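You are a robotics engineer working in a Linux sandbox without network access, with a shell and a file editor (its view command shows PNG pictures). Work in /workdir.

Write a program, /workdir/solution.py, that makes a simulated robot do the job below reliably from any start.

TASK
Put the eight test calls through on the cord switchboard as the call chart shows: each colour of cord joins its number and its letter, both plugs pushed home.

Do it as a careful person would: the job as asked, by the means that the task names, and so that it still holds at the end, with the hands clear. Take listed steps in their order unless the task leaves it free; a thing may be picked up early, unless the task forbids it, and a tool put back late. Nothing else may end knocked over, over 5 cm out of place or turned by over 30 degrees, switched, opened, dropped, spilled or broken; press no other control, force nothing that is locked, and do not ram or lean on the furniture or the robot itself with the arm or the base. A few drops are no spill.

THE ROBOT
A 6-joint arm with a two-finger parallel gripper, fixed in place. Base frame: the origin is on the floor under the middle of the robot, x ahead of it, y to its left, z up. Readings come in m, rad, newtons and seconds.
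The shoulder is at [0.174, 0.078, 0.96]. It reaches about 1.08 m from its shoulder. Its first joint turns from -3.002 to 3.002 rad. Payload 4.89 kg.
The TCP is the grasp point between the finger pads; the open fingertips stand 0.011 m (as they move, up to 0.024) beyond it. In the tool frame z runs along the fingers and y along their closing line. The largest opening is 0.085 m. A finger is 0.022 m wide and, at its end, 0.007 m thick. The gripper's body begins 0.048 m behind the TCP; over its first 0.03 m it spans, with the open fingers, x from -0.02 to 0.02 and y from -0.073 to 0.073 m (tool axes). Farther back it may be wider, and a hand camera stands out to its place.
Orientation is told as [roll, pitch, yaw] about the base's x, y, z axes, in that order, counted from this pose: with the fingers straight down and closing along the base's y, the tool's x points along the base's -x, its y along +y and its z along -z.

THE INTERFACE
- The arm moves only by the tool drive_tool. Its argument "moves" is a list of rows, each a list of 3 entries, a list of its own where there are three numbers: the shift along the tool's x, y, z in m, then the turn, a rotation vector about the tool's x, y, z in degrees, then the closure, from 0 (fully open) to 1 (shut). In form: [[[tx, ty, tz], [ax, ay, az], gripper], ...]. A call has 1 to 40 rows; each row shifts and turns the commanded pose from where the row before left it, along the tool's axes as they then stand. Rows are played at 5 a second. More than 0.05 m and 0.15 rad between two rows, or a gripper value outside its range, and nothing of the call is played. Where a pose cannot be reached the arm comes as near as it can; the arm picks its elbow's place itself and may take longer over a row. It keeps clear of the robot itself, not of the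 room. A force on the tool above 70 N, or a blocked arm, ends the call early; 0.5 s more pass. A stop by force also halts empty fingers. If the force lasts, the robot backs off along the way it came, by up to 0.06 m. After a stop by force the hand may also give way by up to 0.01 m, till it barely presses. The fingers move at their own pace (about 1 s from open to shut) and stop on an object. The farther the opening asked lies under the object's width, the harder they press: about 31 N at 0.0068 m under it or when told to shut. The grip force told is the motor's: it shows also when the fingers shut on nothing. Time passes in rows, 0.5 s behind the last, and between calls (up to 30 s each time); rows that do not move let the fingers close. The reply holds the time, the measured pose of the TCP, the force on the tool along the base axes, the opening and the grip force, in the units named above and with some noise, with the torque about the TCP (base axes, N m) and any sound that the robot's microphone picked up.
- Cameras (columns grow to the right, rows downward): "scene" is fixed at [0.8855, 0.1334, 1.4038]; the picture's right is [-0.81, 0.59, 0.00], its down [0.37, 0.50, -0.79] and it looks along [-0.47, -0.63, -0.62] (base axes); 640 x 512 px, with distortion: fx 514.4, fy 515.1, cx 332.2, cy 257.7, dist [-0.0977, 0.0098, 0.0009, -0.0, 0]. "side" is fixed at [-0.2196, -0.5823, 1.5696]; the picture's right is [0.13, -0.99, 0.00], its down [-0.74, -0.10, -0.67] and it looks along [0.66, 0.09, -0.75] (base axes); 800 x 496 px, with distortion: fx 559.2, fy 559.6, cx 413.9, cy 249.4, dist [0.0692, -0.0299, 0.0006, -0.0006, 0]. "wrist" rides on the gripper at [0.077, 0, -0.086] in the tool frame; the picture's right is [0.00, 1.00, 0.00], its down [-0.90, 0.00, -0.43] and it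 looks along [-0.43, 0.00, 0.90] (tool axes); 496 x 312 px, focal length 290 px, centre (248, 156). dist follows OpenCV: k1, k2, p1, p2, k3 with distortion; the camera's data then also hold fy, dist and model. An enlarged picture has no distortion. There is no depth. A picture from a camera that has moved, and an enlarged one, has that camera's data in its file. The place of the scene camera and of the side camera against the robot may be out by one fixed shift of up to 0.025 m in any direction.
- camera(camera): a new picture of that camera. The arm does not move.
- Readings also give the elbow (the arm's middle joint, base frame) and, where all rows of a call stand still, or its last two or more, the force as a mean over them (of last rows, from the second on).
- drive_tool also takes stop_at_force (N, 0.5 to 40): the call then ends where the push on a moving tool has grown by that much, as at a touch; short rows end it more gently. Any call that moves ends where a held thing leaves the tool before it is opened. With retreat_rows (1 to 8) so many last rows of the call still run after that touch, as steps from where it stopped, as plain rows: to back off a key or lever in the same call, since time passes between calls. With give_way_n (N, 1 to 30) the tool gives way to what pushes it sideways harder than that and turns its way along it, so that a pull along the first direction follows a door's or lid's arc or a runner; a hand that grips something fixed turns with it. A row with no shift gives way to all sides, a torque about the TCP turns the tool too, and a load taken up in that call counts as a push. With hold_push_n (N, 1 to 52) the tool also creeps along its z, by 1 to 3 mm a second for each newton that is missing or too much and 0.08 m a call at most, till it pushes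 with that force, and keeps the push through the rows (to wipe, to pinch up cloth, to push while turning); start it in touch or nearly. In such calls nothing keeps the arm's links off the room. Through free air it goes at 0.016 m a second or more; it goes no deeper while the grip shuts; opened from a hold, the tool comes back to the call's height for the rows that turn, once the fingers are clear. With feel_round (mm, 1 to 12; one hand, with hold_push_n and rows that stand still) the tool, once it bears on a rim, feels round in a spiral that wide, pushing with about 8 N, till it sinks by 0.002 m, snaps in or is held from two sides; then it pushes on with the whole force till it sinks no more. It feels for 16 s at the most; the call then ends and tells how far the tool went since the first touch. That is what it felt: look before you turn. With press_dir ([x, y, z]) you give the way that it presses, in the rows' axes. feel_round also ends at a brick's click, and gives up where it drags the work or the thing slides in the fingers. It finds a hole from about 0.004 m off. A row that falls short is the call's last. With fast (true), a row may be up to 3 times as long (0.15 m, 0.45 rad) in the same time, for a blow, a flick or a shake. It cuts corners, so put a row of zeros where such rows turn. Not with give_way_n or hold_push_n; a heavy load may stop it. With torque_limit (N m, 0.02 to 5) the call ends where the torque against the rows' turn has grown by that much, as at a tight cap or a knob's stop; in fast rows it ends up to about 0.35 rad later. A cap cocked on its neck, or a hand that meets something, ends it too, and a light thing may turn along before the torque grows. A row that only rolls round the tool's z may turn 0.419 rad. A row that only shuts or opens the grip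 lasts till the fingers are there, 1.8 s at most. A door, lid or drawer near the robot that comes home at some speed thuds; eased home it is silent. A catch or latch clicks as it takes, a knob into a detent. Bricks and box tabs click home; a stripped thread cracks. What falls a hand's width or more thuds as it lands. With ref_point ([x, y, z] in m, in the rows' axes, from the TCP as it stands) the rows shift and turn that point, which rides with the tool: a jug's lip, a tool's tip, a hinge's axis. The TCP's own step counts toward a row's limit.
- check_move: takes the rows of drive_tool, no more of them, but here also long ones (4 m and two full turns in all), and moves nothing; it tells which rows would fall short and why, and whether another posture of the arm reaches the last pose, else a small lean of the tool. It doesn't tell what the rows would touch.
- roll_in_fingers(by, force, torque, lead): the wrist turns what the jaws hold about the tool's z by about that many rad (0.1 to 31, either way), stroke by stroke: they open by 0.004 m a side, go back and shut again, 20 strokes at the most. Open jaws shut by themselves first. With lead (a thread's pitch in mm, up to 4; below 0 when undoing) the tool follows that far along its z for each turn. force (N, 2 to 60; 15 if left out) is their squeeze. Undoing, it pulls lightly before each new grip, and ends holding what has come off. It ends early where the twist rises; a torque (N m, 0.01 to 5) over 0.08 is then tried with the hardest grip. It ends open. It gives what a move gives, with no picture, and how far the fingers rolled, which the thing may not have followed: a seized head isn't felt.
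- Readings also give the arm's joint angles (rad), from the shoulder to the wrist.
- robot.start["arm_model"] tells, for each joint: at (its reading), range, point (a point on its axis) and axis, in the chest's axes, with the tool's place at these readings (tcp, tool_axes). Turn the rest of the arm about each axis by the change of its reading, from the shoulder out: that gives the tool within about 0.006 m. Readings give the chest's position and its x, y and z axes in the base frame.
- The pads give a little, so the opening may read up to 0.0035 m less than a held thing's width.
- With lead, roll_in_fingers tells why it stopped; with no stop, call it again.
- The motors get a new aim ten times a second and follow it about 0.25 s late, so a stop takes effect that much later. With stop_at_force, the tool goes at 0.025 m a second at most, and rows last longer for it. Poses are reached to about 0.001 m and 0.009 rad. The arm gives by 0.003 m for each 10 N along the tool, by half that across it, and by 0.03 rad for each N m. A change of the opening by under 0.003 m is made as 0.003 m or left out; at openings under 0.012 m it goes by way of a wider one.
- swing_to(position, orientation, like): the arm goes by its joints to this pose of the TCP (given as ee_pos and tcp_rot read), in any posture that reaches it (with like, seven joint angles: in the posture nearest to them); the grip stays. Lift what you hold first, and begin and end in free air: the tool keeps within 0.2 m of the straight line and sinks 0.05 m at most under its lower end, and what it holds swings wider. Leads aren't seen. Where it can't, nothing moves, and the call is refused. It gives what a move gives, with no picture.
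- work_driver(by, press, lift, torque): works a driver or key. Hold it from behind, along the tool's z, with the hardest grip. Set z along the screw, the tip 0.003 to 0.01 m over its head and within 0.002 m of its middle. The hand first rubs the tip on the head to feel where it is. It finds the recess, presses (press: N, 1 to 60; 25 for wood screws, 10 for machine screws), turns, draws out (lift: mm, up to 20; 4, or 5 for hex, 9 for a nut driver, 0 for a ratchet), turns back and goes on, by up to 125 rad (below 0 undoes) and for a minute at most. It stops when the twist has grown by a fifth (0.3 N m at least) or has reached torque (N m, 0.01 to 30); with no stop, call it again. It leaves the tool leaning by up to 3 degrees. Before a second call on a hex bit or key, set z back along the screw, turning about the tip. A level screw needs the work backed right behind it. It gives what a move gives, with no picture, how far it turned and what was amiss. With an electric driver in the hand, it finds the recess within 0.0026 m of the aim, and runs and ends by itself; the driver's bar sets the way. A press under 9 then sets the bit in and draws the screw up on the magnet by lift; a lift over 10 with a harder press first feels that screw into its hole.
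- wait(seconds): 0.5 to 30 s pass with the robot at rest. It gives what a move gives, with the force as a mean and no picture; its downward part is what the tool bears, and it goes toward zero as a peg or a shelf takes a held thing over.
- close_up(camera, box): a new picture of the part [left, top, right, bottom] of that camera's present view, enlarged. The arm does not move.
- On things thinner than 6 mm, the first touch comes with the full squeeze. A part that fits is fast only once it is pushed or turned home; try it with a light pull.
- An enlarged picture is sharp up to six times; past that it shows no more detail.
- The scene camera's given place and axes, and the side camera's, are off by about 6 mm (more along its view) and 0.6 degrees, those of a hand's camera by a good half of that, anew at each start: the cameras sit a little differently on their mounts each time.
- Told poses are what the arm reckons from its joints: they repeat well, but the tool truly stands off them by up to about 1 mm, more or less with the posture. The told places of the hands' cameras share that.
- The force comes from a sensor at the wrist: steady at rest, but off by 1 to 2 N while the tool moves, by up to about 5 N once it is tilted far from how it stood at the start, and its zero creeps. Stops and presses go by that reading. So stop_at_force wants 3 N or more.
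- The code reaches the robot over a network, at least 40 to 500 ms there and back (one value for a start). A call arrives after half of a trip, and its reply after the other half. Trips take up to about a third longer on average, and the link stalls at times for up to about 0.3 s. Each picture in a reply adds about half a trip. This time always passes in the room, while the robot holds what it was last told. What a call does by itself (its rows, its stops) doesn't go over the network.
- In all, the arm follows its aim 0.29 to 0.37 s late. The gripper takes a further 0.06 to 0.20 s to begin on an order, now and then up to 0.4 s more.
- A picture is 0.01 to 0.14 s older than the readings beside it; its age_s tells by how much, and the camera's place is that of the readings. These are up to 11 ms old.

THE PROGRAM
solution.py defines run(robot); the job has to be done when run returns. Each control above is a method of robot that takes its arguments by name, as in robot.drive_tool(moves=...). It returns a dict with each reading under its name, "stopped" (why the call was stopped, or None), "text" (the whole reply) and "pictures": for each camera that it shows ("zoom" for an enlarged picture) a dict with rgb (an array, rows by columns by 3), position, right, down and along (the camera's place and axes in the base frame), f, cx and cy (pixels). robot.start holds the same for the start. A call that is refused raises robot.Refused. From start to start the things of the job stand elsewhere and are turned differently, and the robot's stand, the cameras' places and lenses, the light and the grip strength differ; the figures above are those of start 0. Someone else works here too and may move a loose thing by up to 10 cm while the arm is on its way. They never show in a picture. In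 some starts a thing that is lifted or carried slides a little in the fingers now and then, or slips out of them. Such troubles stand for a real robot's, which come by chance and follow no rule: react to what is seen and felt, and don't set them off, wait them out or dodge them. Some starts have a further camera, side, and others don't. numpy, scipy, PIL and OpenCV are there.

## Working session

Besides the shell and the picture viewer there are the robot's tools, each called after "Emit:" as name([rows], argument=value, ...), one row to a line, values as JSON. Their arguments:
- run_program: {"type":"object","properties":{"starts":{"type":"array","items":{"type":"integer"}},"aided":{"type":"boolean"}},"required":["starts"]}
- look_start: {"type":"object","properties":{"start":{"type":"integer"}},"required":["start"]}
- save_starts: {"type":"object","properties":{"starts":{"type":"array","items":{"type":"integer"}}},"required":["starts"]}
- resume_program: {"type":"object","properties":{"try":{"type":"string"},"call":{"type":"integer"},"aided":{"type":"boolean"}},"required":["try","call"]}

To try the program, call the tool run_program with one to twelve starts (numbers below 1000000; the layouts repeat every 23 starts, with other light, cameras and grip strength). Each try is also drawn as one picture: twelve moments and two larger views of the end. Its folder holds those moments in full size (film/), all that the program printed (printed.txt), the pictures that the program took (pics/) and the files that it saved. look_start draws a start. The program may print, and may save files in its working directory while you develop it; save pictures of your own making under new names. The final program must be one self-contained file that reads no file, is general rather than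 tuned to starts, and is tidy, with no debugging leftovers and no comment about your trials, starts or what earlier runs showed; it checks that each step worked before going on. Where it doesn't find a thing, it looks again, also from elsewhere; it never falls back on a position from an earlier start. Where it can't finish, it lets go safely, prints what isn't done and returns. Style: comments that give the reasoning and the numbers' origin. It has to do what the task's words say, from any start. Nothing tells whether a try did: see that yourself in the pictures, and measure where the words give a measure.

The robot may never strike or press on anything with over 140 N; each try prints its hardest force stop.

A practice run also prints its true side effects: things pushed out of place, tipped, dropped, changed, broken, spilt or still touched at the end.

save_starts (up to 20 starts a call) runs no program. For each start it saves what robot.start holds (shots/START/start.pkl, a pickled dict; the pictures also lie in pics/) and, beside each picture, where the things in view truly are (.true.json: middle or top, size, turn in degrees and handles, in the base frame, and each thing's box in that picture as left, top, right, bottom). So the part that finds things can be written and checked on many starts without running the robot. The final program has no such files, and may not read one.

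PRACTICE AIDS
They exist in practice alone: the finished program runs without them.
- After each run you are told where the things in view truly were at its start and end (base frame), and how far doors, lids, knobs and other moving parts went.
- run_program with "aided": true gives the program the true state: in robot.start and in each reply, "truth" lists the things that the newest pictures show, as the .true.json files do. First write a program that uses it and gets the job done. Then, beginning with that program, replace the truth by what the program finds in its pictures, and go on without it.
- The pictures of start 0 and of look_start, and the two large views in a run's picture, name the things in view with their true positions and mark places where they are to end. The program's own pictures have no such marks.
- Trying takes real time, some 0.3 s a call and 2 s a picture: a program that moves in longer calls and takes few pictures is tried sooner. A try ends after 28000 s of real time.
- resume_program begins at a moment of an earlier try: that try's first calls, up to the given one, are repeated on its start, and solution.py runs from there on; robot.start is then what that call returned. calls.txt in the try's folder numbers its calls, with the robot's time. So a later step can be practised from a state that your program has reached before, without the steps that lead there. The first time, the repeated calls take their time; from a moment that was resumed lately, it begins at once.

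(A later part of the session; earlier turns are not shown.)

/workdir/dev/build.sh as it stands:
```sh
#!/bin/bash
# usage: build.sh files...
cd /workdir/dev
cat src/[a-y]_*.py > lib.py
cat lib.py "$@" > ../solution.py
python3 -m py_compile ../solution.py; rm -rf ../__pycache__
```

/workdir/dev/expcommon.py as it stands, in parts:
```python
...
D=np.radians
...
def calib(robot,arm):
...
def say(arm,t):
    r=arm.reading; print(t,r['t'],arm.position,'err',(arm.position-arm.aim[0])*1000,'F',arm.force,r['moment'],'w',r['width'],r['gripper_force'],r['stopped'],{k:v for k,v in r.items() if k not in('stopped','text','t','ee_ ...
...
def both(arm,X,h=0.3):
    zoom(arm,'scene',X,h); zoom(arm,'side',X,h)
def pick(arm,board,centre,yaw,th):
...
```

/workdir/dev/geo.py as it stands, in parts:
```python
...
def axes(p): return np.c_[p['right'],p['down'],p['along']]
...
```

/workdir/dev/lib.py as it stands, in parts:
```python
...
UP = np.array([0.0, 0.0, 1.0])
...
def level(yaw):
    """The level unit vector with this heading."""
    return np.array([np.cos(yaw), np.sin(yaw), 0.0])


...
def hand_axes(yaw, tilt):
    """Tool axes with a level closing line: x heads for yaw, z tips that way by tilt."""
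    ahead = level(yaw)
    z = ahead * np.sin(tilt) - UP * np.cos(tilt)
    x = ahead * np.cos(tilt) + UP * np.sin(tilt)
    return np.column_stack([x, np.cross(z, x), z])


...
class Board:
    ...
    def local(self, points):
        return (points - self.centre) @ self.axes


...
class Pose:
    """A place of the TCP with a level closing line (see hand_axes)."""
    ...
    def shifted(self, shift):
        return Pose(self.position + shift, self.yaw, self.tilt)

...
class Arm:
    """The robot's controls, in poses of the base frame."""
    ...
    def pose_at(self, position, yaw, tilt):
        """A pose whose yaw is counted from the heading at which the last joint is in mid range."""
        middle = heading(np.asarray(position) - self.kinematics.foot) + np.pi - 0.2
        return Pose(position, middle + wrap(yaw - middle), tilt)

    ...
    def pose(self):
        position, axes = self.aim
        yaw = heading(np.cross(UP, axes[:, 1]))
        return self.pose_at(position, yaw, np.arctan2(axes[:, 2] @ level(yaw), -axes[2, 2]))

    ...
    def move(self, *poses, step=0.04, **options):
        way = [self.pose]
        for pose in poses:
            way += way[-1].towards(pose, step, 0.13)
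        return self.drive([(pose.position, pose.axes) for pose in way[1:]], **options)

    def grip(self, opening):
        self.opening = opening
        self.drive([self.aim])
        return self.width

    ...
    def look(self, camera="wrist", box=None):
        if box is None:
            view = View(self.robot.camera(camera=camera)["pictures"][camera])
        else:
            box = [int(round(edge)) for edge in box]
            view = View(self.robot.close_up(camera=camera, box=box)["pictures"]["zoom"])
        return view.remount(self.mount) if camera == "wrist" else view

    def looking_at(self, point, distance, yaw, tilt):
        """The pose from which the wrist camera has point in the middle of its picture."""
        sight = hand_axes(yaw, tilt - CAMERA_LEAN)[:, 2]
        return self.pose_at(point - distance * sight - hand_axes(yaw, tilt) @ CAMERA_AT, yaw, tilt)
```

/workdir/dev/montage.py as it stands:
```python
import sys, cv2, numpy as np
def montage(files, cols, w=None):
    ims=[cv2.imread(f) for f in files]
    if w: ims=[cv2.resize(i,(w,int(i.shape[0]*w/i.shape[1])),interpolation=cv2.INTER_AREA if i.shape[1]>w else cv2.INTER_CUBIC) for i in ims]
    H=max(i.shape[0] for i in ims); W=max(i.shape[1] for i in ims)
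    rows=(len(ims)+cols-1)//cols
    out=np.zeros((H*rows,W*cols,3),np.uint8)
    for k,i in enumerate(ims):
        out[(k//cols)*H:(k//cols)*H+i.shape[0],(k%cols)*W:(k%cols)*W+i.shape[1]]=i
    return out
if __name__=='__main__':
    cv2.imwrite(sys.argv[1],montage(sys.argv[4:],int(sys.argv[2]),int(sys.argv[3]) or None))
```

Emit:
run_program(starts=[0], aided=true)

```text
start 0: the program ran to its end; ended at 39 s after 28 calls; force stops 0; side effects: none; picture: runs/009_start0/film.png
truly, at the start (base frame, m): red patch cord middle [0.185, -0.786, 0.743]; red patch plug middle [0.265, -0.692, 0.747], turned -51.0 degrees; red patch plug middle [0.293, -0.726, 0.747], turned 130.0 degrees; blue patch cord middle [0.791, -0.313, 0.743]; blue patch plug middle [0.687, -0.381, 0.747], turned 133.0 degrees; blue patch plug middle [0.717, -0.413, 0.747], turned 134.0 degrees; yellow patch cord middle [0.311, -0.925, 0.743]; yellow patch plug middle [0.372, -0.816, 0.747], turned 141.0 degrees; yellow patch plug middle [0.406, -0.844, 0.747], turned -39.0 degrees; green patch cord middle [0.669, -0.201, 0.743]; green patch plug middle [0.568, -0.272, 0.747], turned -45.0 degrees; green patch plug middle [0.599, -0.303, 0.747], turned 135.0 degrees; white patch cord middle [0.845, -0.373, 0.743]; white patch plug middle [0.773, -0.474, 0.747], turned -26.0 degrees; white patch plug middle [0.813, -0.493, 0.747], turned 155.0 degrees; orange patch cord middle [0.259, -0.847, 0.743]
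truly, at the end (base frame, m): red patch cord middle [0.16, -0.639, 0.757]; red patch plug middle [0.23, -0.689, 0.748], turned 106.0 degrees; red patch plug middle [0.209, -0.744, 0.747], turned 39.0 degrees; blue patch cord middle [0.791, -0.313, 0.743]; blue patch plug middle [0.687, -0.381, 0.747], turned 133.0 degrees; blue patch plug middle [0.717, -0.413, 0.747], turned 134.0 degrees; yellow patch cord middle [0.311, -0.925, 0.743]; yellow patch plug middle [0.372, -0.816, 0.747], turned 141.0 degrees; yellow patch plug middle [0.406, -0.844, 0.747], turned -39.0 degrees; green patch cord middle [0.669, -0.201, 0.743]; green patch plug middle [0.568, -0.272, 0.747], turned -45.0 degrees; green patch plug middle [0.599, -0.303, 0.747], turned 135.0 degrees; white patch cord middle [0.845, -0.373, 0.743]; white patch plug middle [0.773, -0.474, 0.747], turned -26.0 degrees; white patch plug middle [0.813, -0.493, 0.747], turned 155.0 degrees; orange patch cord middle [0.259, -0.847, 0.743]
down 8.9 [ 0.2463 -0.7076  0.764 ] err [ 0.2237 -0.2759 -0.2765] F [-0.8 -2.3 -1.7] [0.3, -0.24, 0.14] w 0.0304 0.1 None {}
grip 10.4 [ 0.2463 -0.7077  0.7641] err [ 0.2237 -0.3759 -0.1765] F [-0.6 -2.5 -1.6] [0.31, -0.24, 0.15] w 0.0144 30.9 None {'mean force': [-0.71, -2.46, -1.58]}
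rest 12.2 [ 0.2463 -0.7076  0.7641] err [ 0.2237 -0.2759 -0.1765] F [-0.6 -2.4 -1.5] [0.29, -0.21, 0.15] w 0.0144 30.9 None {'mean force': [-0.69, -2.49, -1.46]}
hang 24.0 [ 0.2464 -0.7062  1.0723] err [ 0.  -0.1  0. ] F [-0.6 -2.5 -2.8] [0.37, -0.31, 0.16] w 0.0144 31.7 None {'mean force': [-0.63, -2.44, -2.68]}
```

```bash
cd /workdir; P=runs/009_start0/pics; python3 dev/montage.py dev/m1.png 4 496 $(ls $P/*zoom.png)
```

```text
(no output)
```

View /workdir/dev/m1.png

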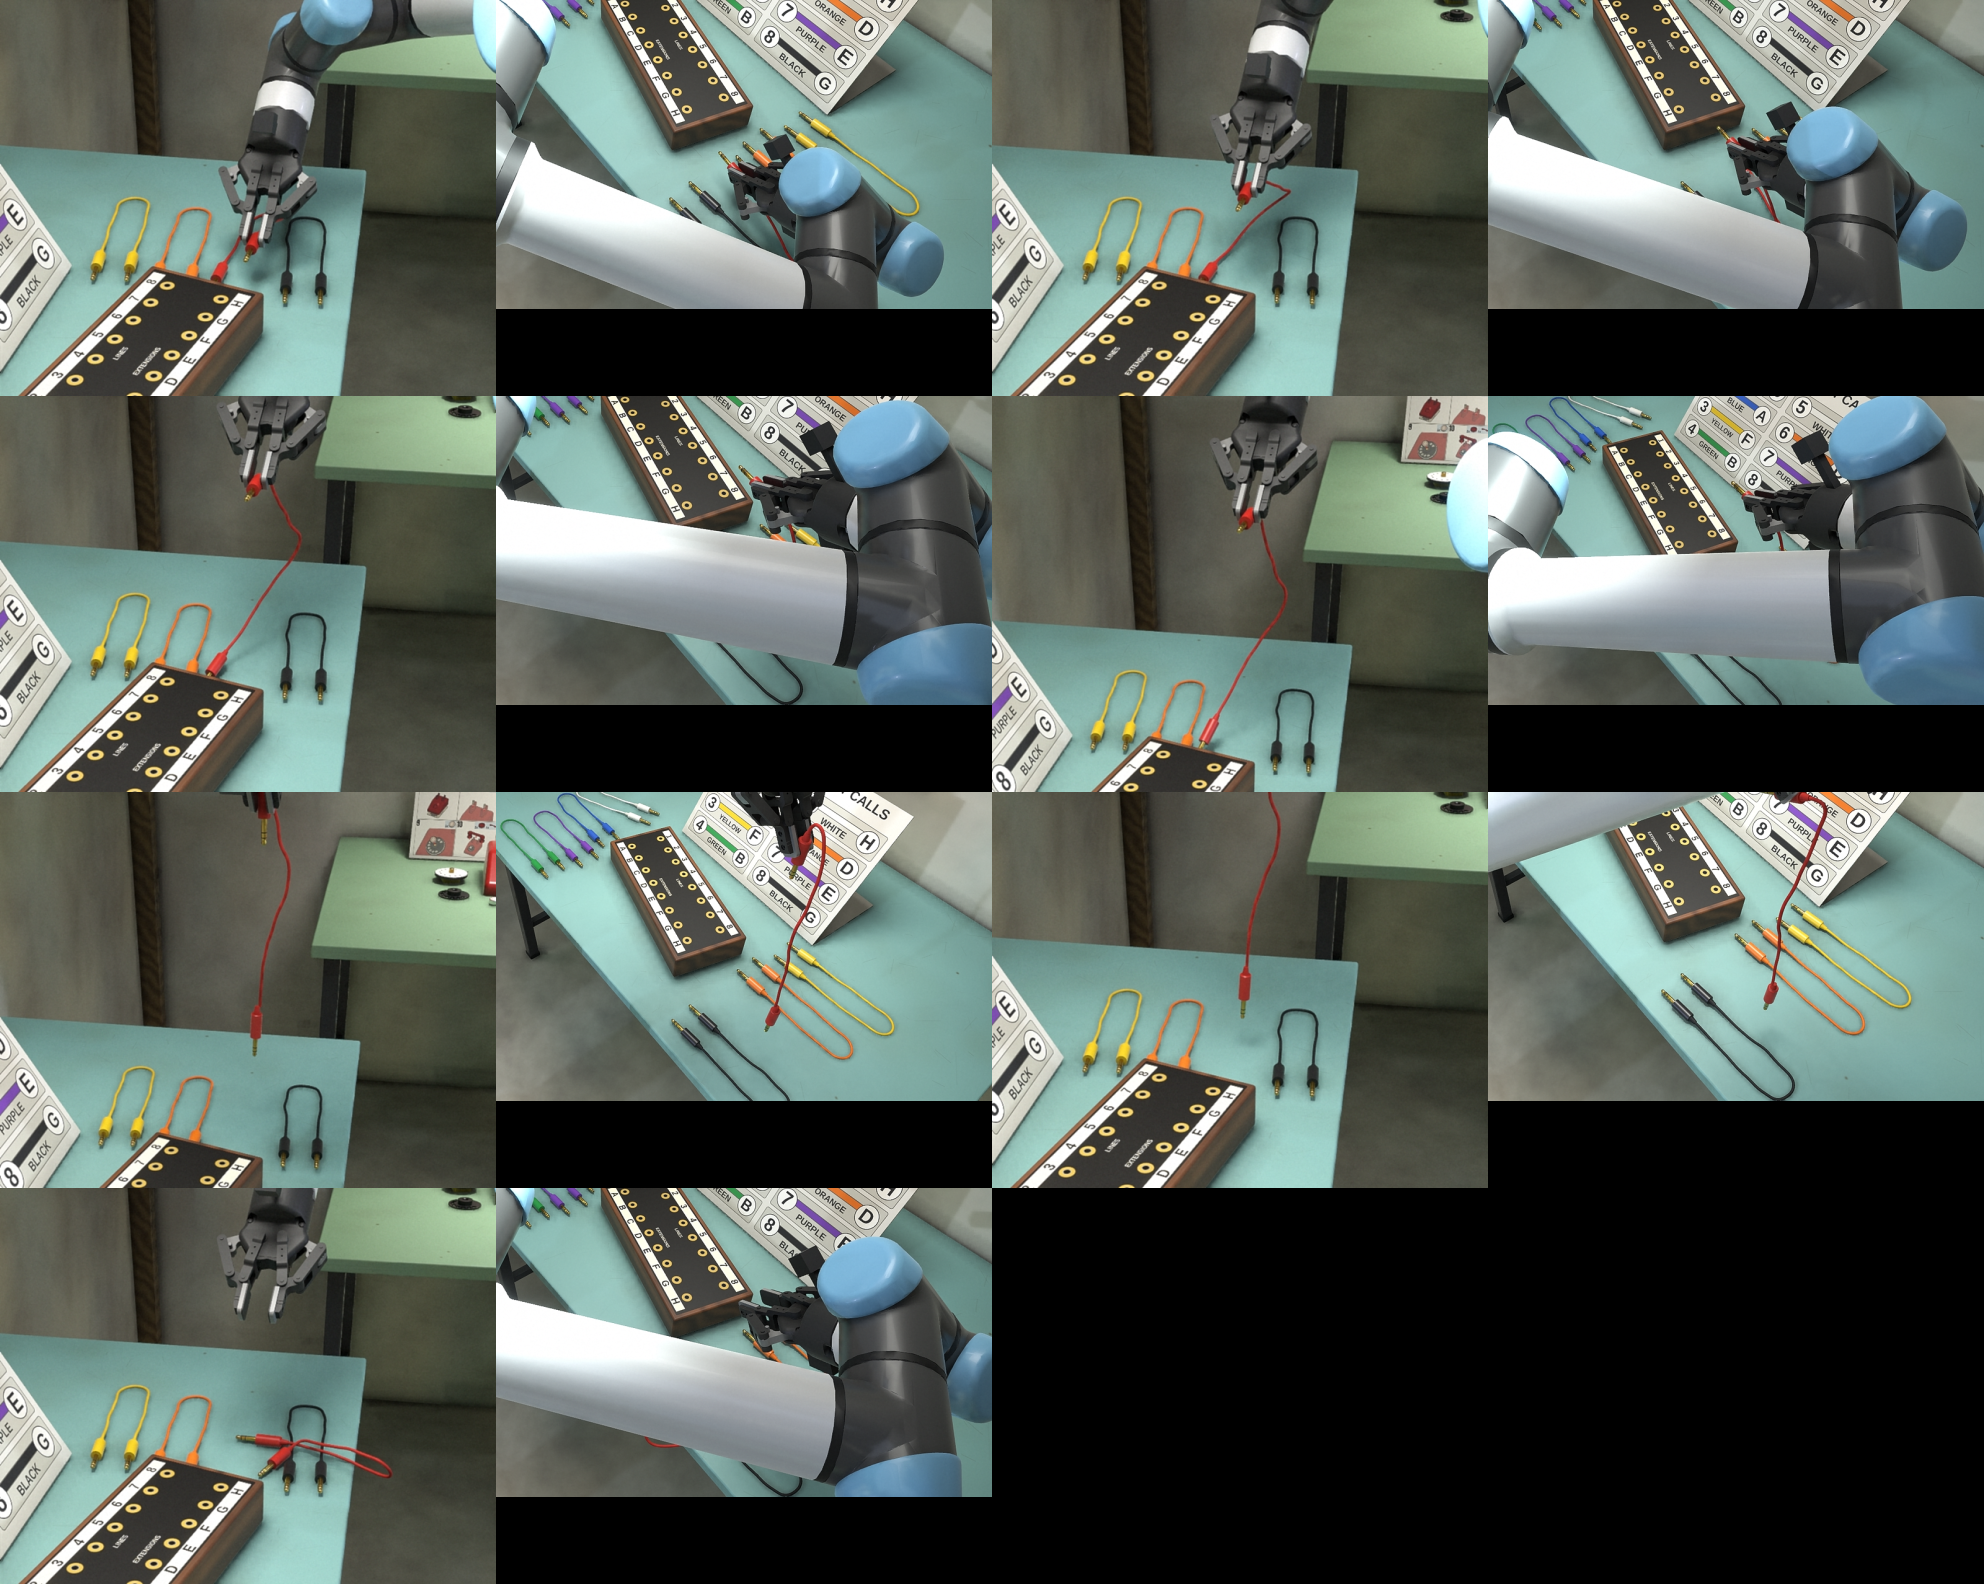

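```bash
cd /workdir/dev; cat > exp4.py <<'E'
def truth_plugs(robot,colour,board):
    out=[]
    for t in robot.start['truth']:
        if t['name']==colour+' patch plug':
            c=np.array(t['centre']); yaw=D(t['yaw']+90)
            if level(yaw)@(board.centre-c)<0: yaw+=np.pi
            out.append((c,yaw))
    out.sort(key=lambda o:board.local(o[0])[1])
    return out
def insert(arm,board,p,tip_t,jack,dy=0,verbose=False):
    J=board.jack(jack)
    y2=board.yaw+np.pi/2+D(dy); t2=p.tilt-np.pi/2
    q=arm.pose_at(J-hand_axes(y2,t2)@tip_t,y2,t2)
    a=p.shifted(UP*0.05)
    b=Pose([*p.position[:2],0.90],p.yaw,0)
    arm.move(a,b,q.shifted(UP*0.055),step=0.025)
    arm.move(q.shifted(UP*0.003),step=0.02)
    if verbose:
        for d in np.arange(0.012,0.052,0.002):
            ok=arm.move(q.shifted(-UP*d)); say(arm,'in %.3f'%d)
            if not ok or arm.force[2]>38: break
    else:
        arm.move(q.shifted(-UP*0.045),step=0.003,stop_at_force=25); say(arm,'in'); print(q.position-arm.position)
    arm.aim=(arm.position,arm.aim[1])
    arm.grip(0.026)
    arm.move(arm.pose.shifted(-arm.pose.axes[:,2]*0.08),step=0.02)
    arm.move(arm.looking_at(J,0.40,y2,D(10))); arm.grip(0.085); arm.look()
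    both(arm,board.centre,0.35)
def run(robot):
    arm=Arm(robot)
    board=calib(robot,arm)
    plan=[('blue','2'),('green','4'),('yellow','3'),('red','1')] if board.yaw<0.6 else [('red','C'),('blue','A'),('yellow','F'),('green','B')]
    for k,(colour,jack) in enumerate(plan):
        c,yaw=truth_plugs(robot,colour,board)[0]
        p,tip_t=pick(arm,board,c,yaw,D(55))
        insert(arm,board,p,tip_t,jack,verbose=k==0)
E
./build.sh expcommon.py exp4.py
```

```text
(no output)
```

Emit:
run_program(starts=[0,10], aided=true)

```text
start 0: the program ran to its end; ended at 158 s after 82 calls; force stops 0; side effects: none; picture: runs/010_start0/film.png
truly, at the start (base frame, m): red patch cord middle [0.185, -0.786, 0.743]; red patch plug middle [0.265, -0.692, 0.747], turned -51.0 degrees; red patch plug middle [0.293, -0.726, 0.747], turned 130.0 degrees; blue patch cord middle [0.791, -0.313, 0.743]; blue patch plug middle [0.687, -0.381, 0.747], turned 133.0 degrees; blue patch plug middle [0.717, -0.413, 0.747], turned 134.0 degrees; yellow patch cord middle [0.311, -0.925, 0.743]; yellow patch plug middle [0.372, -0.816, 0.747], turned 141.0 degrees; yellow patch plug middle [0.406, -0.844, 0.747], turned -39.0 degrees; green patch cord middle [0.669, -0.201, 0.743]; green patch plug middle [0.568, -0.272, 0.747], turned -45.0 degrees; green patch plug middle [0.599, -0.303, 0.747], turned 135.0 degrees; white patch cord middle [0.845, -0.373, 0.743]; white patch plug middle [0.773, -0.474, 0.747], turned -26.0 degrees; white patch plug middle [0.813, -0.493, 0.747], turned 155.0 degrees; orange patch cord middle [0.259, -0.847, 0.743]
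truly, at the end (base frame, m): red patch cord middle [0.658, -0.626, 0.827]; red patch plug middle [0.516, -0.635, 0.807], turned 82.0 degrees; red patch plug middle [0.647, -0.539, 0.807], turned -62.0 degrees; blue patch cord middle [0.677, -0.568, 0.793]; blue patch plug middle [0.66, -0.425, 0.747], turned 14.0 degrees; blue patch plug middle [0.612, -0.559, 0.807], turned 119.0 degrees; yellow patch cord middle [0.311, -0.925, 0.743]; yellow patch plug middle [0.372, -0.816, 0.747], turned 141.0 degrees; yellow patch plug middle [0.406, -0.844, 0.747], turned -39.0 degrees; green patch cord middle [0.627, -0.52, 0.803]; green patch plug middle [0.591, -0.382, 0.747], turned 41.0 degrees; green patch plug middle [0.542, -0.597, 0.817], turned 122.0 degrees; white patch cord middle [0.845, -0.373, 0.743]; white patch plug middle [0.773, -0.474, 0.747], turned -26.0 degrees; white patch plug middle [0.813, -0.493, 0.747], turned 155.0 degrees; orange patch cord middle [0.259, -0.85, 0.743]
445  0.8305] err [-0.0431 -0.2451 16.5048] F [-5.  6. 29.] [-0.54, -0.36, 0.03] w 0.0144 30.5 None {}
in 0.050 61.4 [ 0.6042 -0.5446  0.8304] err [-0.2431 -0.3451 18.4048] F [-5.4  5.8 32.6] [-0.58, -0.41, 0.04] w 0.0144 30.5 None {}
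down 78.9 [ 0.6169 -0.2864  0.7629] err [0. 0. 0.] F [-2.3  3.3  0.9] [-0.26, -0.2, 0.43] w 0.03 0.1 stopped in row 3: the force on the tool changed by as much as was asked; the commanded pose now lies on the row's line, as far along as the tool got {'stopped in row 3': "the force on the tool changed by as much as was asked; the commanded pose now lies on the row's line, as far along as the tool got"}
grip 80.4 [ 0.617  -0.2865  0.7633] err [ 0.1 -0.1  0.4] F [-1.9  2.6  1.1] [-0.33, -0.19, 0.49] w 0.0144 31.4 None {'mean force': [-1.91, 2.89, 0.91]}
in 91.7 [ 0.5342 -0.584   0.8417] err [0. 0. 0.] F [-0.6 -0.1  1.4] [-0.39, -0.35, 0.08] w 0.0144 30.7 stopped in row 15: the force on the tool changed by as much as was asked; the commanded pose now lies on the row's line, as far along as the tool got {'stopped in row 15': "the force on the tool changed by as much as was asked; the commanded pose now lies on the row's line, as far along as the tool got"}
[0.0003 0.0008 0.0203]
down 104.7 [ 0.4034 -0.8275  0.9241] err [0. 0. 0.] F [-0.2 -0.8  0.2] [0.12, -0.03, -0.01] w 0.0304 0.0 None {'out of reach, approached as far as the arm can': 'row 2 (row 2: joint 3 at its end (1 is at the shoulder); short by 0.004 m and 0.035 rad)'}
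grip 106.4 [ 0.4035 -0.8275  0.9241] err [0.1 0.  0. ] F [-0.3 -0.8  0.4] [0.1, -0.05, -0.01] w 0.0 22.6 None {'mean force': [-0.24, -0.72, 0.23]}
in 116.8 [ 0.569  -0.5641  0.8263] err [-0.4919 -0.3924  9.3048] F [-3.   4.3 17. ] [-0.29, -0.17, 0.02] w 0.0 22.4 None {}
[0.0005 0.0004 0.0357]
down 135.1 [ 0.275  -0.7412  0.7629] err [0. 0. 0.] F [-0.3 -2.6 -1.3] [0.34, -0.28, 0.19] w 0.0304 0.2 stopped in row 5: the force on the tool changed by as much as was asked; the commanded pose now lies on the row's line, as far along as the tool got {'stopped in row 5': "the force on the tool changed by as much as was asked; the commanded pose now lies on the row's line, as far along as the tool got"}
grip 136.6 [ 0.275  -0.7414  0.7634] err [ 0.  -0.2  0.5] F [ 0.2 -3.  -0.5] [0.34, -0.26, 0.18] w 0.0144 31.0 None {'mean force': [-0.17, -2.85, -1.03]}
in 148.9 [ 0.6395 -0.5257  0.8306] err [ 0.1056 -0.8978 13.6048] F [-6.1  3.9 21.3] [-0.49, -0.31, 0.04] w 0.0144 31.3 None {'heard': 'snap'}
[-0.0001  0.0009  0.0314]

start 10: the program ran to its end; ended at 152 s after 81 calls; force stops 0; side effects: none; picture: runs/010_start10/film.png
truly, at the start (base frame, m): red patch cord middle [0.194, -0.638, 0.743]; red patch plug middle [0.268, -0.54, 0.747], turned -52.0 degrees; red patch plug middle [0.298, -0.572, 0.747], turned 152.0 degrees; blue patch cord middle [0.774, -0.188, 0.743]; blue patch plug middle [0.672, -0.259, 0.747], turned 135.0 degrees; blue patch plug middle [0.703, -0.29, 0.747], turned 135.0 degrees; yellow patch cord middle [0.374, -0.766, 0.743]; yellow patch plug middle [0.417, -0.649, 0.747], turned 150.0 degrees; yellow patch plug middle [0.455, -0.672, 0.747], turned -31.0 degrees; green patch cord middle [0.663, -0.015, 0.743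]; green patch plug middle [0.581, -0.108, 0.747], turned -34.0 degrees; green patch plug middle [0.619, -0.131, 0.747], turned 149.0 degrees; white patch cord middle [0.828, -0.306, 0.743]; white patch plug middle [0.719, -0.364, 0.747], turned -52.0 degrees; white patch plug middle [0.746, -0.399, 0.747], turned 128.0 degrees; orange patch cord middle [0.252, -0.728, 0.743]
truly, at the end (base frame, m): red patch cord middle [0.457, -0.449, 0.841]; red patch plug middle [0.314, -0.526, 0.767], turned 61.0 degrees; red patch plug middle [0.493, -0.335, 0.807], turned -43.0 degrees; blue patch cord middle [0.509, -0.261, 0.801]; blue patch plug middle [0.617, -0.269, 0.748], turned -146.0 degrees; blue patch plug middle [0.542, -0.273, 0.807], turned 144.0 degrees; yellow patch cord middle [0.374, -0.766, 0.743]; yellow patch plug middle [0.417, -0.649, 0.747], turned 150.0 degrees; yellow patch plug middle [0.455, -0.672, 0.747], turned -31.0 degrees; green patch cord middle [0.598, -0.292, 0.811]; green patch plug middle [0.555, -0.16, 0.748], turned 31.0 degrees; green patch plug middle [0.518, -0.304, 0.809], turned 145.0 degrees; white patch cord middle [0.828, -0.306, 0.743]; white patch plug middle [0.719, -0.364, 0.747], turned -52.0 degrees; white patch plug middle [0.746, -0.399, 0.747], turned 128.0 degrees; orange patch cord middle [0.252, -0.728, 0.743]
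. 0. 0.] F [-0.5  1.   2.7] [0.04, -0.21, 0.15] w 0.03 0.0 stopped in row 4: the force on the tool changed by as much as was asked; the commanded pose now lies on the row's line, as far along as the tool got {'stopped in row 4': "the force on the tool changed by as much as was asked; the commanded pose now lies on the row's line, as far along as the tool got"}
grip 72.6 [ 0.721  -0.2727  0.7628] err [-0.1  0.2  0.4] F [-1.5  1.8  3.6] [0.07, -0.22, 0.17] w 0.0144 31.6 None {'mean force': [-1.26, 1.66, 3.1]}
in 84.0 [ 0.5296 -0.2638  0.8318] err [0. 0. 0.] F [0.3 0.7 2.8] [-0.11, -0.2, -0.01] w 0.0144 32.1 stopped in row 17: the force on the tool changed by as much as was asked; the commanded pose now lies on the row's line, as far along as the tool got {'heard': 'snap', 'stopped in row 17': "the force on the tool changed by as much as was asked; the commanded pose now lies on the row's line, as far along as the tool got"}
[-0.0001  0.0013  0.0298]
down 101.1 [ 0.4411 -0.6901  0.8076] err [0. 0. 0.] F [ 0.1 -0.2  0. ] [0.01, 0.02, 0.07] w 0.0304 0.1 None {'out of reach, approached as far as the arm can': 'row 10 (row 10: joint 3 at its end (1 is at the shoulder); short by 0.005 m and 0.017 rad)'}
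grip 103.0 [ 0.441  -0.6901  0.8076] err [-0.1  0.   0. ] F [ 0.5 -0.3 -0.3] [0.03, 0.05, 0.12] w 0.0 22.9 None {'mean force': [0.16, -0.15, -0.1]}
in 112.7 [ 0.406  -0.4196  0.8259] err [ 0.7413 -0.3578  9.3095] F [-0.3  3.3 24.1] [0.06, -0.14, -0.07] w 0.0 22.2 None {}
[-0.0007  0.0004  0.0357]
down 130.1 [ 0.6329 -0.1103  0.7626] err [0. 0. 0.] F [-1.   1.4  3. ] [0.08, -0.23, 0.18] w 0.03 0.0 stopped in row 5: the force on the tool changed by as much as was asked; the commanded pose now lies on the row's line, as far along as the tool got {'stopped in row 5': "the force on the tool changed by as much as was asked; the commanded pose now lies on the row's line, as far along as the tool got"}
grip 131.8 [ 0.633  -0.1102  0.763 ] err [0.1 0.1 0.4] F [-0.6  1.1  3.8] [0.07, -0.23, 0.19] w 0.0144 31.5 None {'mean force': [-0.77, 1.33, 3.37]}
in 143.2 [ 0.5054 -0.294   0.834 ] err [0. 0. 0.] F [0.8 0.4 2.5] [-0.15, -0.1, 0.01] w 0.0144 31.5 stopped in row 17: the force on the tool changed by as much as was asked; the commanded pose now lies on the row's line, as far along as the tool got {'stopped in row 17': "the force on the tool changed by as much as was asked; the commanded pose now lies on the row's line, as far along as the tool got"}
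[-0.0007  0.0001  0.0276]
```

```bash
cd /workdir; for s in 0 10; do grep '^in 0' runs/010_start$s/printed.txt | sed 's/\] \[.*\] w/] w/' | cut -c1-150 | awk 'NR%1==0' | sed 's/\[ 0\.[0-9 .-]*\] err//' ; done; python3 dev/montage.py dev/m1.png 4 496 $(ls runs/010_start0/pics/*wrist.png | tail -4) $(ls runs/010_start0/pics/*zoom.png | awk 'NR%2==1') $(ls runs/010_start10/pics/*wrist.png | tail -4) $(ls runs/010_start10/pics/*zoom.png| awk 'NR%2==1')
```

```text
in 0.012 40.2  [-0.1431 -0.5451  0.4048] F [-1.9  1.6  2.2] w 0.0144 30.9 None {}
in 0.014 41.3  [-0.0431 -0.3451  1.5048] F [-1.7  1.7  3.3] w 0.0144 31.0 None {}
in 0.016 42.5  [-0.0431 -0.4451  1.3048] F [-1.7  1.2  3.4] w 0.0144 31.0 None {}
in 0.018 43.5  [-0.0431 -0.7451  1.0048] F [-1.6  1.1  3.3] w 0.0144 30.8 None {}
in 0.020 44.7  [-0.1431 -0.6451  1.4048] F [-2.   1.7  4. ] w 0.0144 30.6 None {}
in 0.022 45.8  [-0.0431 -0.7451  2.9048] F [-2.4  2.   5.9] w 0.0144 30.7 None {}
in 0.024 46.9  [-0.1431 -0.4451  3.9048] F [-2.9  2.5  8.3] w 0.0144 31.5 None {}
in 0.026 48.0  [-0.0431 -0.5451  5.0048] F [-3.   2.2 10.5] w 0.0144 30.9 None {}
in 0.028 49.1  [-0.4431 -0.5451  5.2048] F [-2.9  2.2 10. ] w 0.0144 30.4 None {}
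in 0.030 50.2  [-0.1431 -0.2451  5.6048] F [-2.6  2.3  9.8] w 0.0144 30.5 None {}
in 0.032 51.3  [ 0.0569 -0.6451  5.6048] F [-2.5  2.7 10.1] w 0.0144 30.6 None {}
in 0.034 52.4  [-0.2431 -0.5451  5.9048] F [-2.8  3.   9.8] w 0.0144 30.9 None {}
in 0.036 53.6  [-0.1431 -0.3451  5.9048] F [-3.   2.8  9.9] w 0.0144 30.7 None {'heard': 'snap'}
in 0.038 54.8  [-0.0431 -0.3451  6.9048] F [-2.9  3.1 12. ] w 0.0144 30.9 None {}
in 0.040 55.9  [-0.0431 -0.3451  8.9048] F [-3.2  3.5 15.4] w 0.0144 30.7 None {}
in 0.042 57.0  [-0.0431 -0.3451 10.8048] F [-3.5  4.  19.1] w 0.0144 30.3 None {}
in 0.044 58.1  [-0.0431 -0.3451 12.7048] F [-3.6  4.1 22.7] w 0.0144 31.3 None {}
in 0.046 59.2  [-0.0431 -0.3451 14.6048] F [-4.5  5.2 26. ] w 0.0144 30.2 None {}
in 0.048 60.3  [-0.0431 -0.2451 16.5048] F [-5.  6. 29.] w 0.0144 30.5 None {}
in 0.050 61.4  [-0.2431 -0.3451 18.4048] F [-5.4  5.8 32.6] w 0.0144 30.5 None {}
in 0.012 34.1  [-0.8075  0.5078  1.5095] F [-0.9  0.7  4.3] w 0.0148 32.1 None {}
in 0.014 35.2  [-0.4075  0.3078  0.9095] F [-2.2  2.   4.4] w 0.0148 31.5 None {}
in 0.016 36.3  [-0.7075  0.2078  2.1095] F [-1.4  1.4  4.3] w 0.0148 31.7 None {}
in 0.018 37.4  [-0.8075  0.1078  1.7095] F [-0.8  0.7  4.2] w 0.0148 31.9 None {}
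in 0.020 38.5  [-0.5075  0.1078  2.4095] F [-2.5  2.2  6.5] w 0.0148 32.1 None {}
in 0.022 39.6  [-0.7075  0.5078  3.4095] F [-1.2  1.4  9.2] w 0.0148 32.3 None {}
in 0.024 40.7  [-0.7075  0.3078  4.7095] F [-1.2  1.2 10.9] w 0.0144 31.7 None {}
in 0.026 41.8  [-0.8075  0.2078  4.4095] F [-0.8  1.  10.6] w 0.0144 31.9 None {}
in 0.028 42.8  [-0.6075  0.1078  5.1095] F [-0.8  0.6 10.8] w 0.0144 31.7 None {}
in 0.030 43.9  [-0.8075  0.3078  4.7095] F [-0.6  0.7 10.4] w 0.0144 31.7 None {}
in 0.032 45.0  [-0.3075  0.2078  4.5095] F [-0.6  0.6 10.4] w 0.0144 32.4 None {}
in 0.034 46.1  [-0.6075  0.3078  4.9095] F [-1.1  0.5 10.8] w 0.0144 31.8 None {'heard': 'snap'}
in 0.036 47.2  [-0.5075  0.2078  6.4095] F [-1.   1.  14.9] w 0.0144 32.3 None {}
in 0.038 48.3  [-0.5075  0.2078  8.3095] F [-1.3  1.4 18.3] w 0.0144 32.1 None {}
in 0.040 49.4  [-0.5075  0.2078 10.2095] F [-2.   2.1 22.6] w 0.0144 31.9 None {}
in 0.042 50.4  [-0.8075  0.4078 11.8095] F [-1.9  2.6 26.6] w 0.0144 32.0 None {}
in 0.044 51.5  [-0.9075  0.3078 13.6095] F [-1.9  2.6 30.1] w 0.0144 31.8 None {}
in 0.046 52.6  [-0.6075  0.0078 12.0095] F [-1.2  2.1 26. ] w 0.0144 31.0 None {}
in 0.048 53.7  [-0.6075  0.0078 13.9095] F [-1.9  3.4 29.6] w 0.0144 31.7 None {}
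in 0.050 54.8  [-0.6075  0.2078 14.8095] F [-1.8  3.6 31.7] w 0.0144 31.7 None {}
```

View /workdir/dev/m1.png

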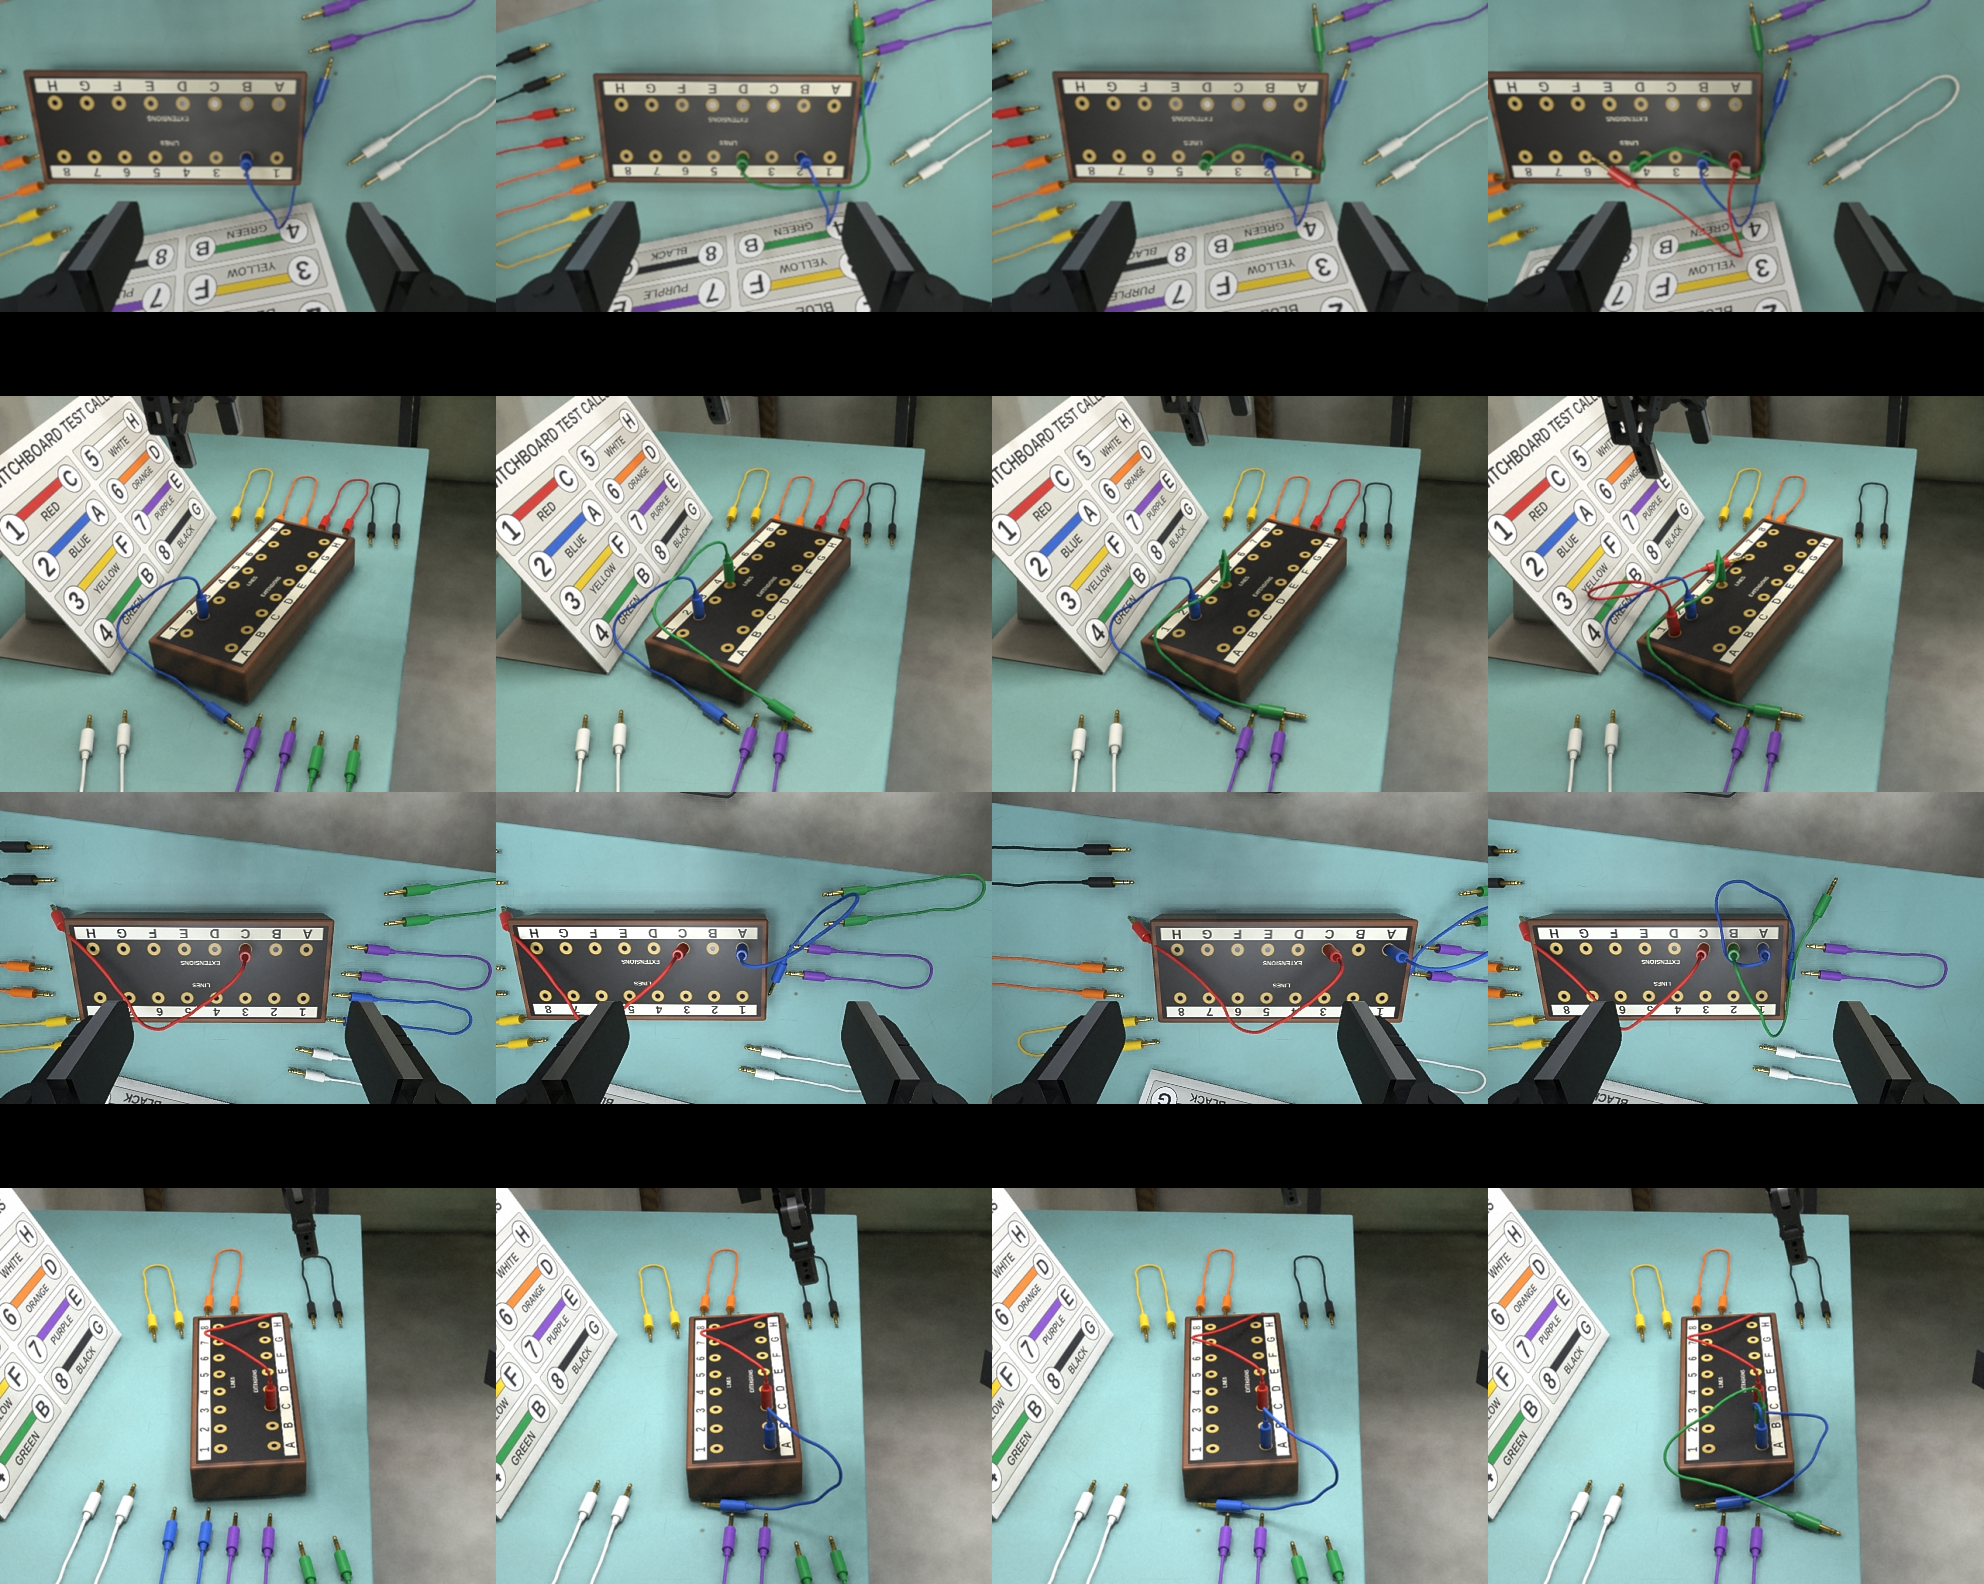

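```bash
cd /workdir; ls -la --time-style=full-iso runs/010_start0 runs/010_start10 | grep -v '^total'; cd dev; cat > exp5.py <<'E'
def run(robot):
    arm=Arm(robot)
    board=calib(robot,arm)
    y0=board.yaw+np.pi/2
    views=[]
    base=board.centre-UP*0.06
    for x,y,dist,dy,tilt in [(-0.27,0,0.36,0,10),(-0.25,0.02,0.30,-60,10),(0,0,0.45,0,0),(0.27,0,0.36,0,10),(0.25,0.02,0.30,60,10)]:
        p=arm.looking_at(base+board.axes@[x,y,0],dist,y0+D(dy),D(tilt))
        print(arm.move(p))
        views.append(arm.look())
        views.append(arm.look(box=[124,60,372,216]))
    p=arm.looking_at(base+board.axes@[0,-0.3,0.15],0.5,y0,D(-40))
    print(arm.move(p)); views.append(arm.look())
    pickle.dump(([ (v.rgb.astype(np.uint8),v.told,v.focal,v.centre) for v in views],board.pose,arm.mount),open('views.pkl','wb'))
E
./build.sh expcommon.py exp5.py
```

```text
runs/010_start0:
drwxr-xr-x  4 agent agent    4096 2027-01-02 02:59:52.490174507 +0000 .
drwxr-xr-x 12 agent agent    4096 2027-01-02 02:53:47.218161157 +0000 ..
-rw-r--r--  1 agent agent    1683 1970-01-01 00:00:00.000000000 +0000 calls.txt
drwxr-xr-x  2 agent agent    4096 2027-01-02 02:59:52.466174506 +0000 film
-rw-r--r--  1 agent agent 1468270 1970-01-01 00:00:00.000000000 +0000 film.png
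drwxr-xr-x  2 agent agent    4096 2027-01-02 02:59:43.696431806 +0000 pics
-rw-r--r--  1 agent agent    5313 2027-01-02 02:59:28.594173634 +0000 printed.txt
-rw-r--r--  1 agent agent   20521 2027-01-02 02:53:46.844190486 +0000 solution.py

runs/010_start10:
drwxr-xr-x  4 agent agent    4096 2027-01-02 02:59:29.546173669 +0000 .
drwxr-xr-x 12 agent agent    4096 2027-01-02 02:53:47.218161157 +0000 ..
-rw-r--r--  1 agent agent    1661 1970-01-01 00:00:00.000000000 +0000 calls.txt
drwxr-xr-x  2 agent agent    4096 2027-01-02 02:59:29.510173667 +0000 film
-rw-r--r--  1 agent agent 1489770 1970-01-01 00:00:00.000000000 +0000 film.png
drwxr-xr-x  2 agent agent    4096 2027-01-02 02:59:23.076866605 +0000 pics
-rw-r--r--  1 agent agent    5586 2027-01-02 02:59:12.458932698 +0000 printed.txt
-rw-r--r--  1 agent agent   20521 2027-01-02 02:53:47.223453573 +0000 solution.py
```

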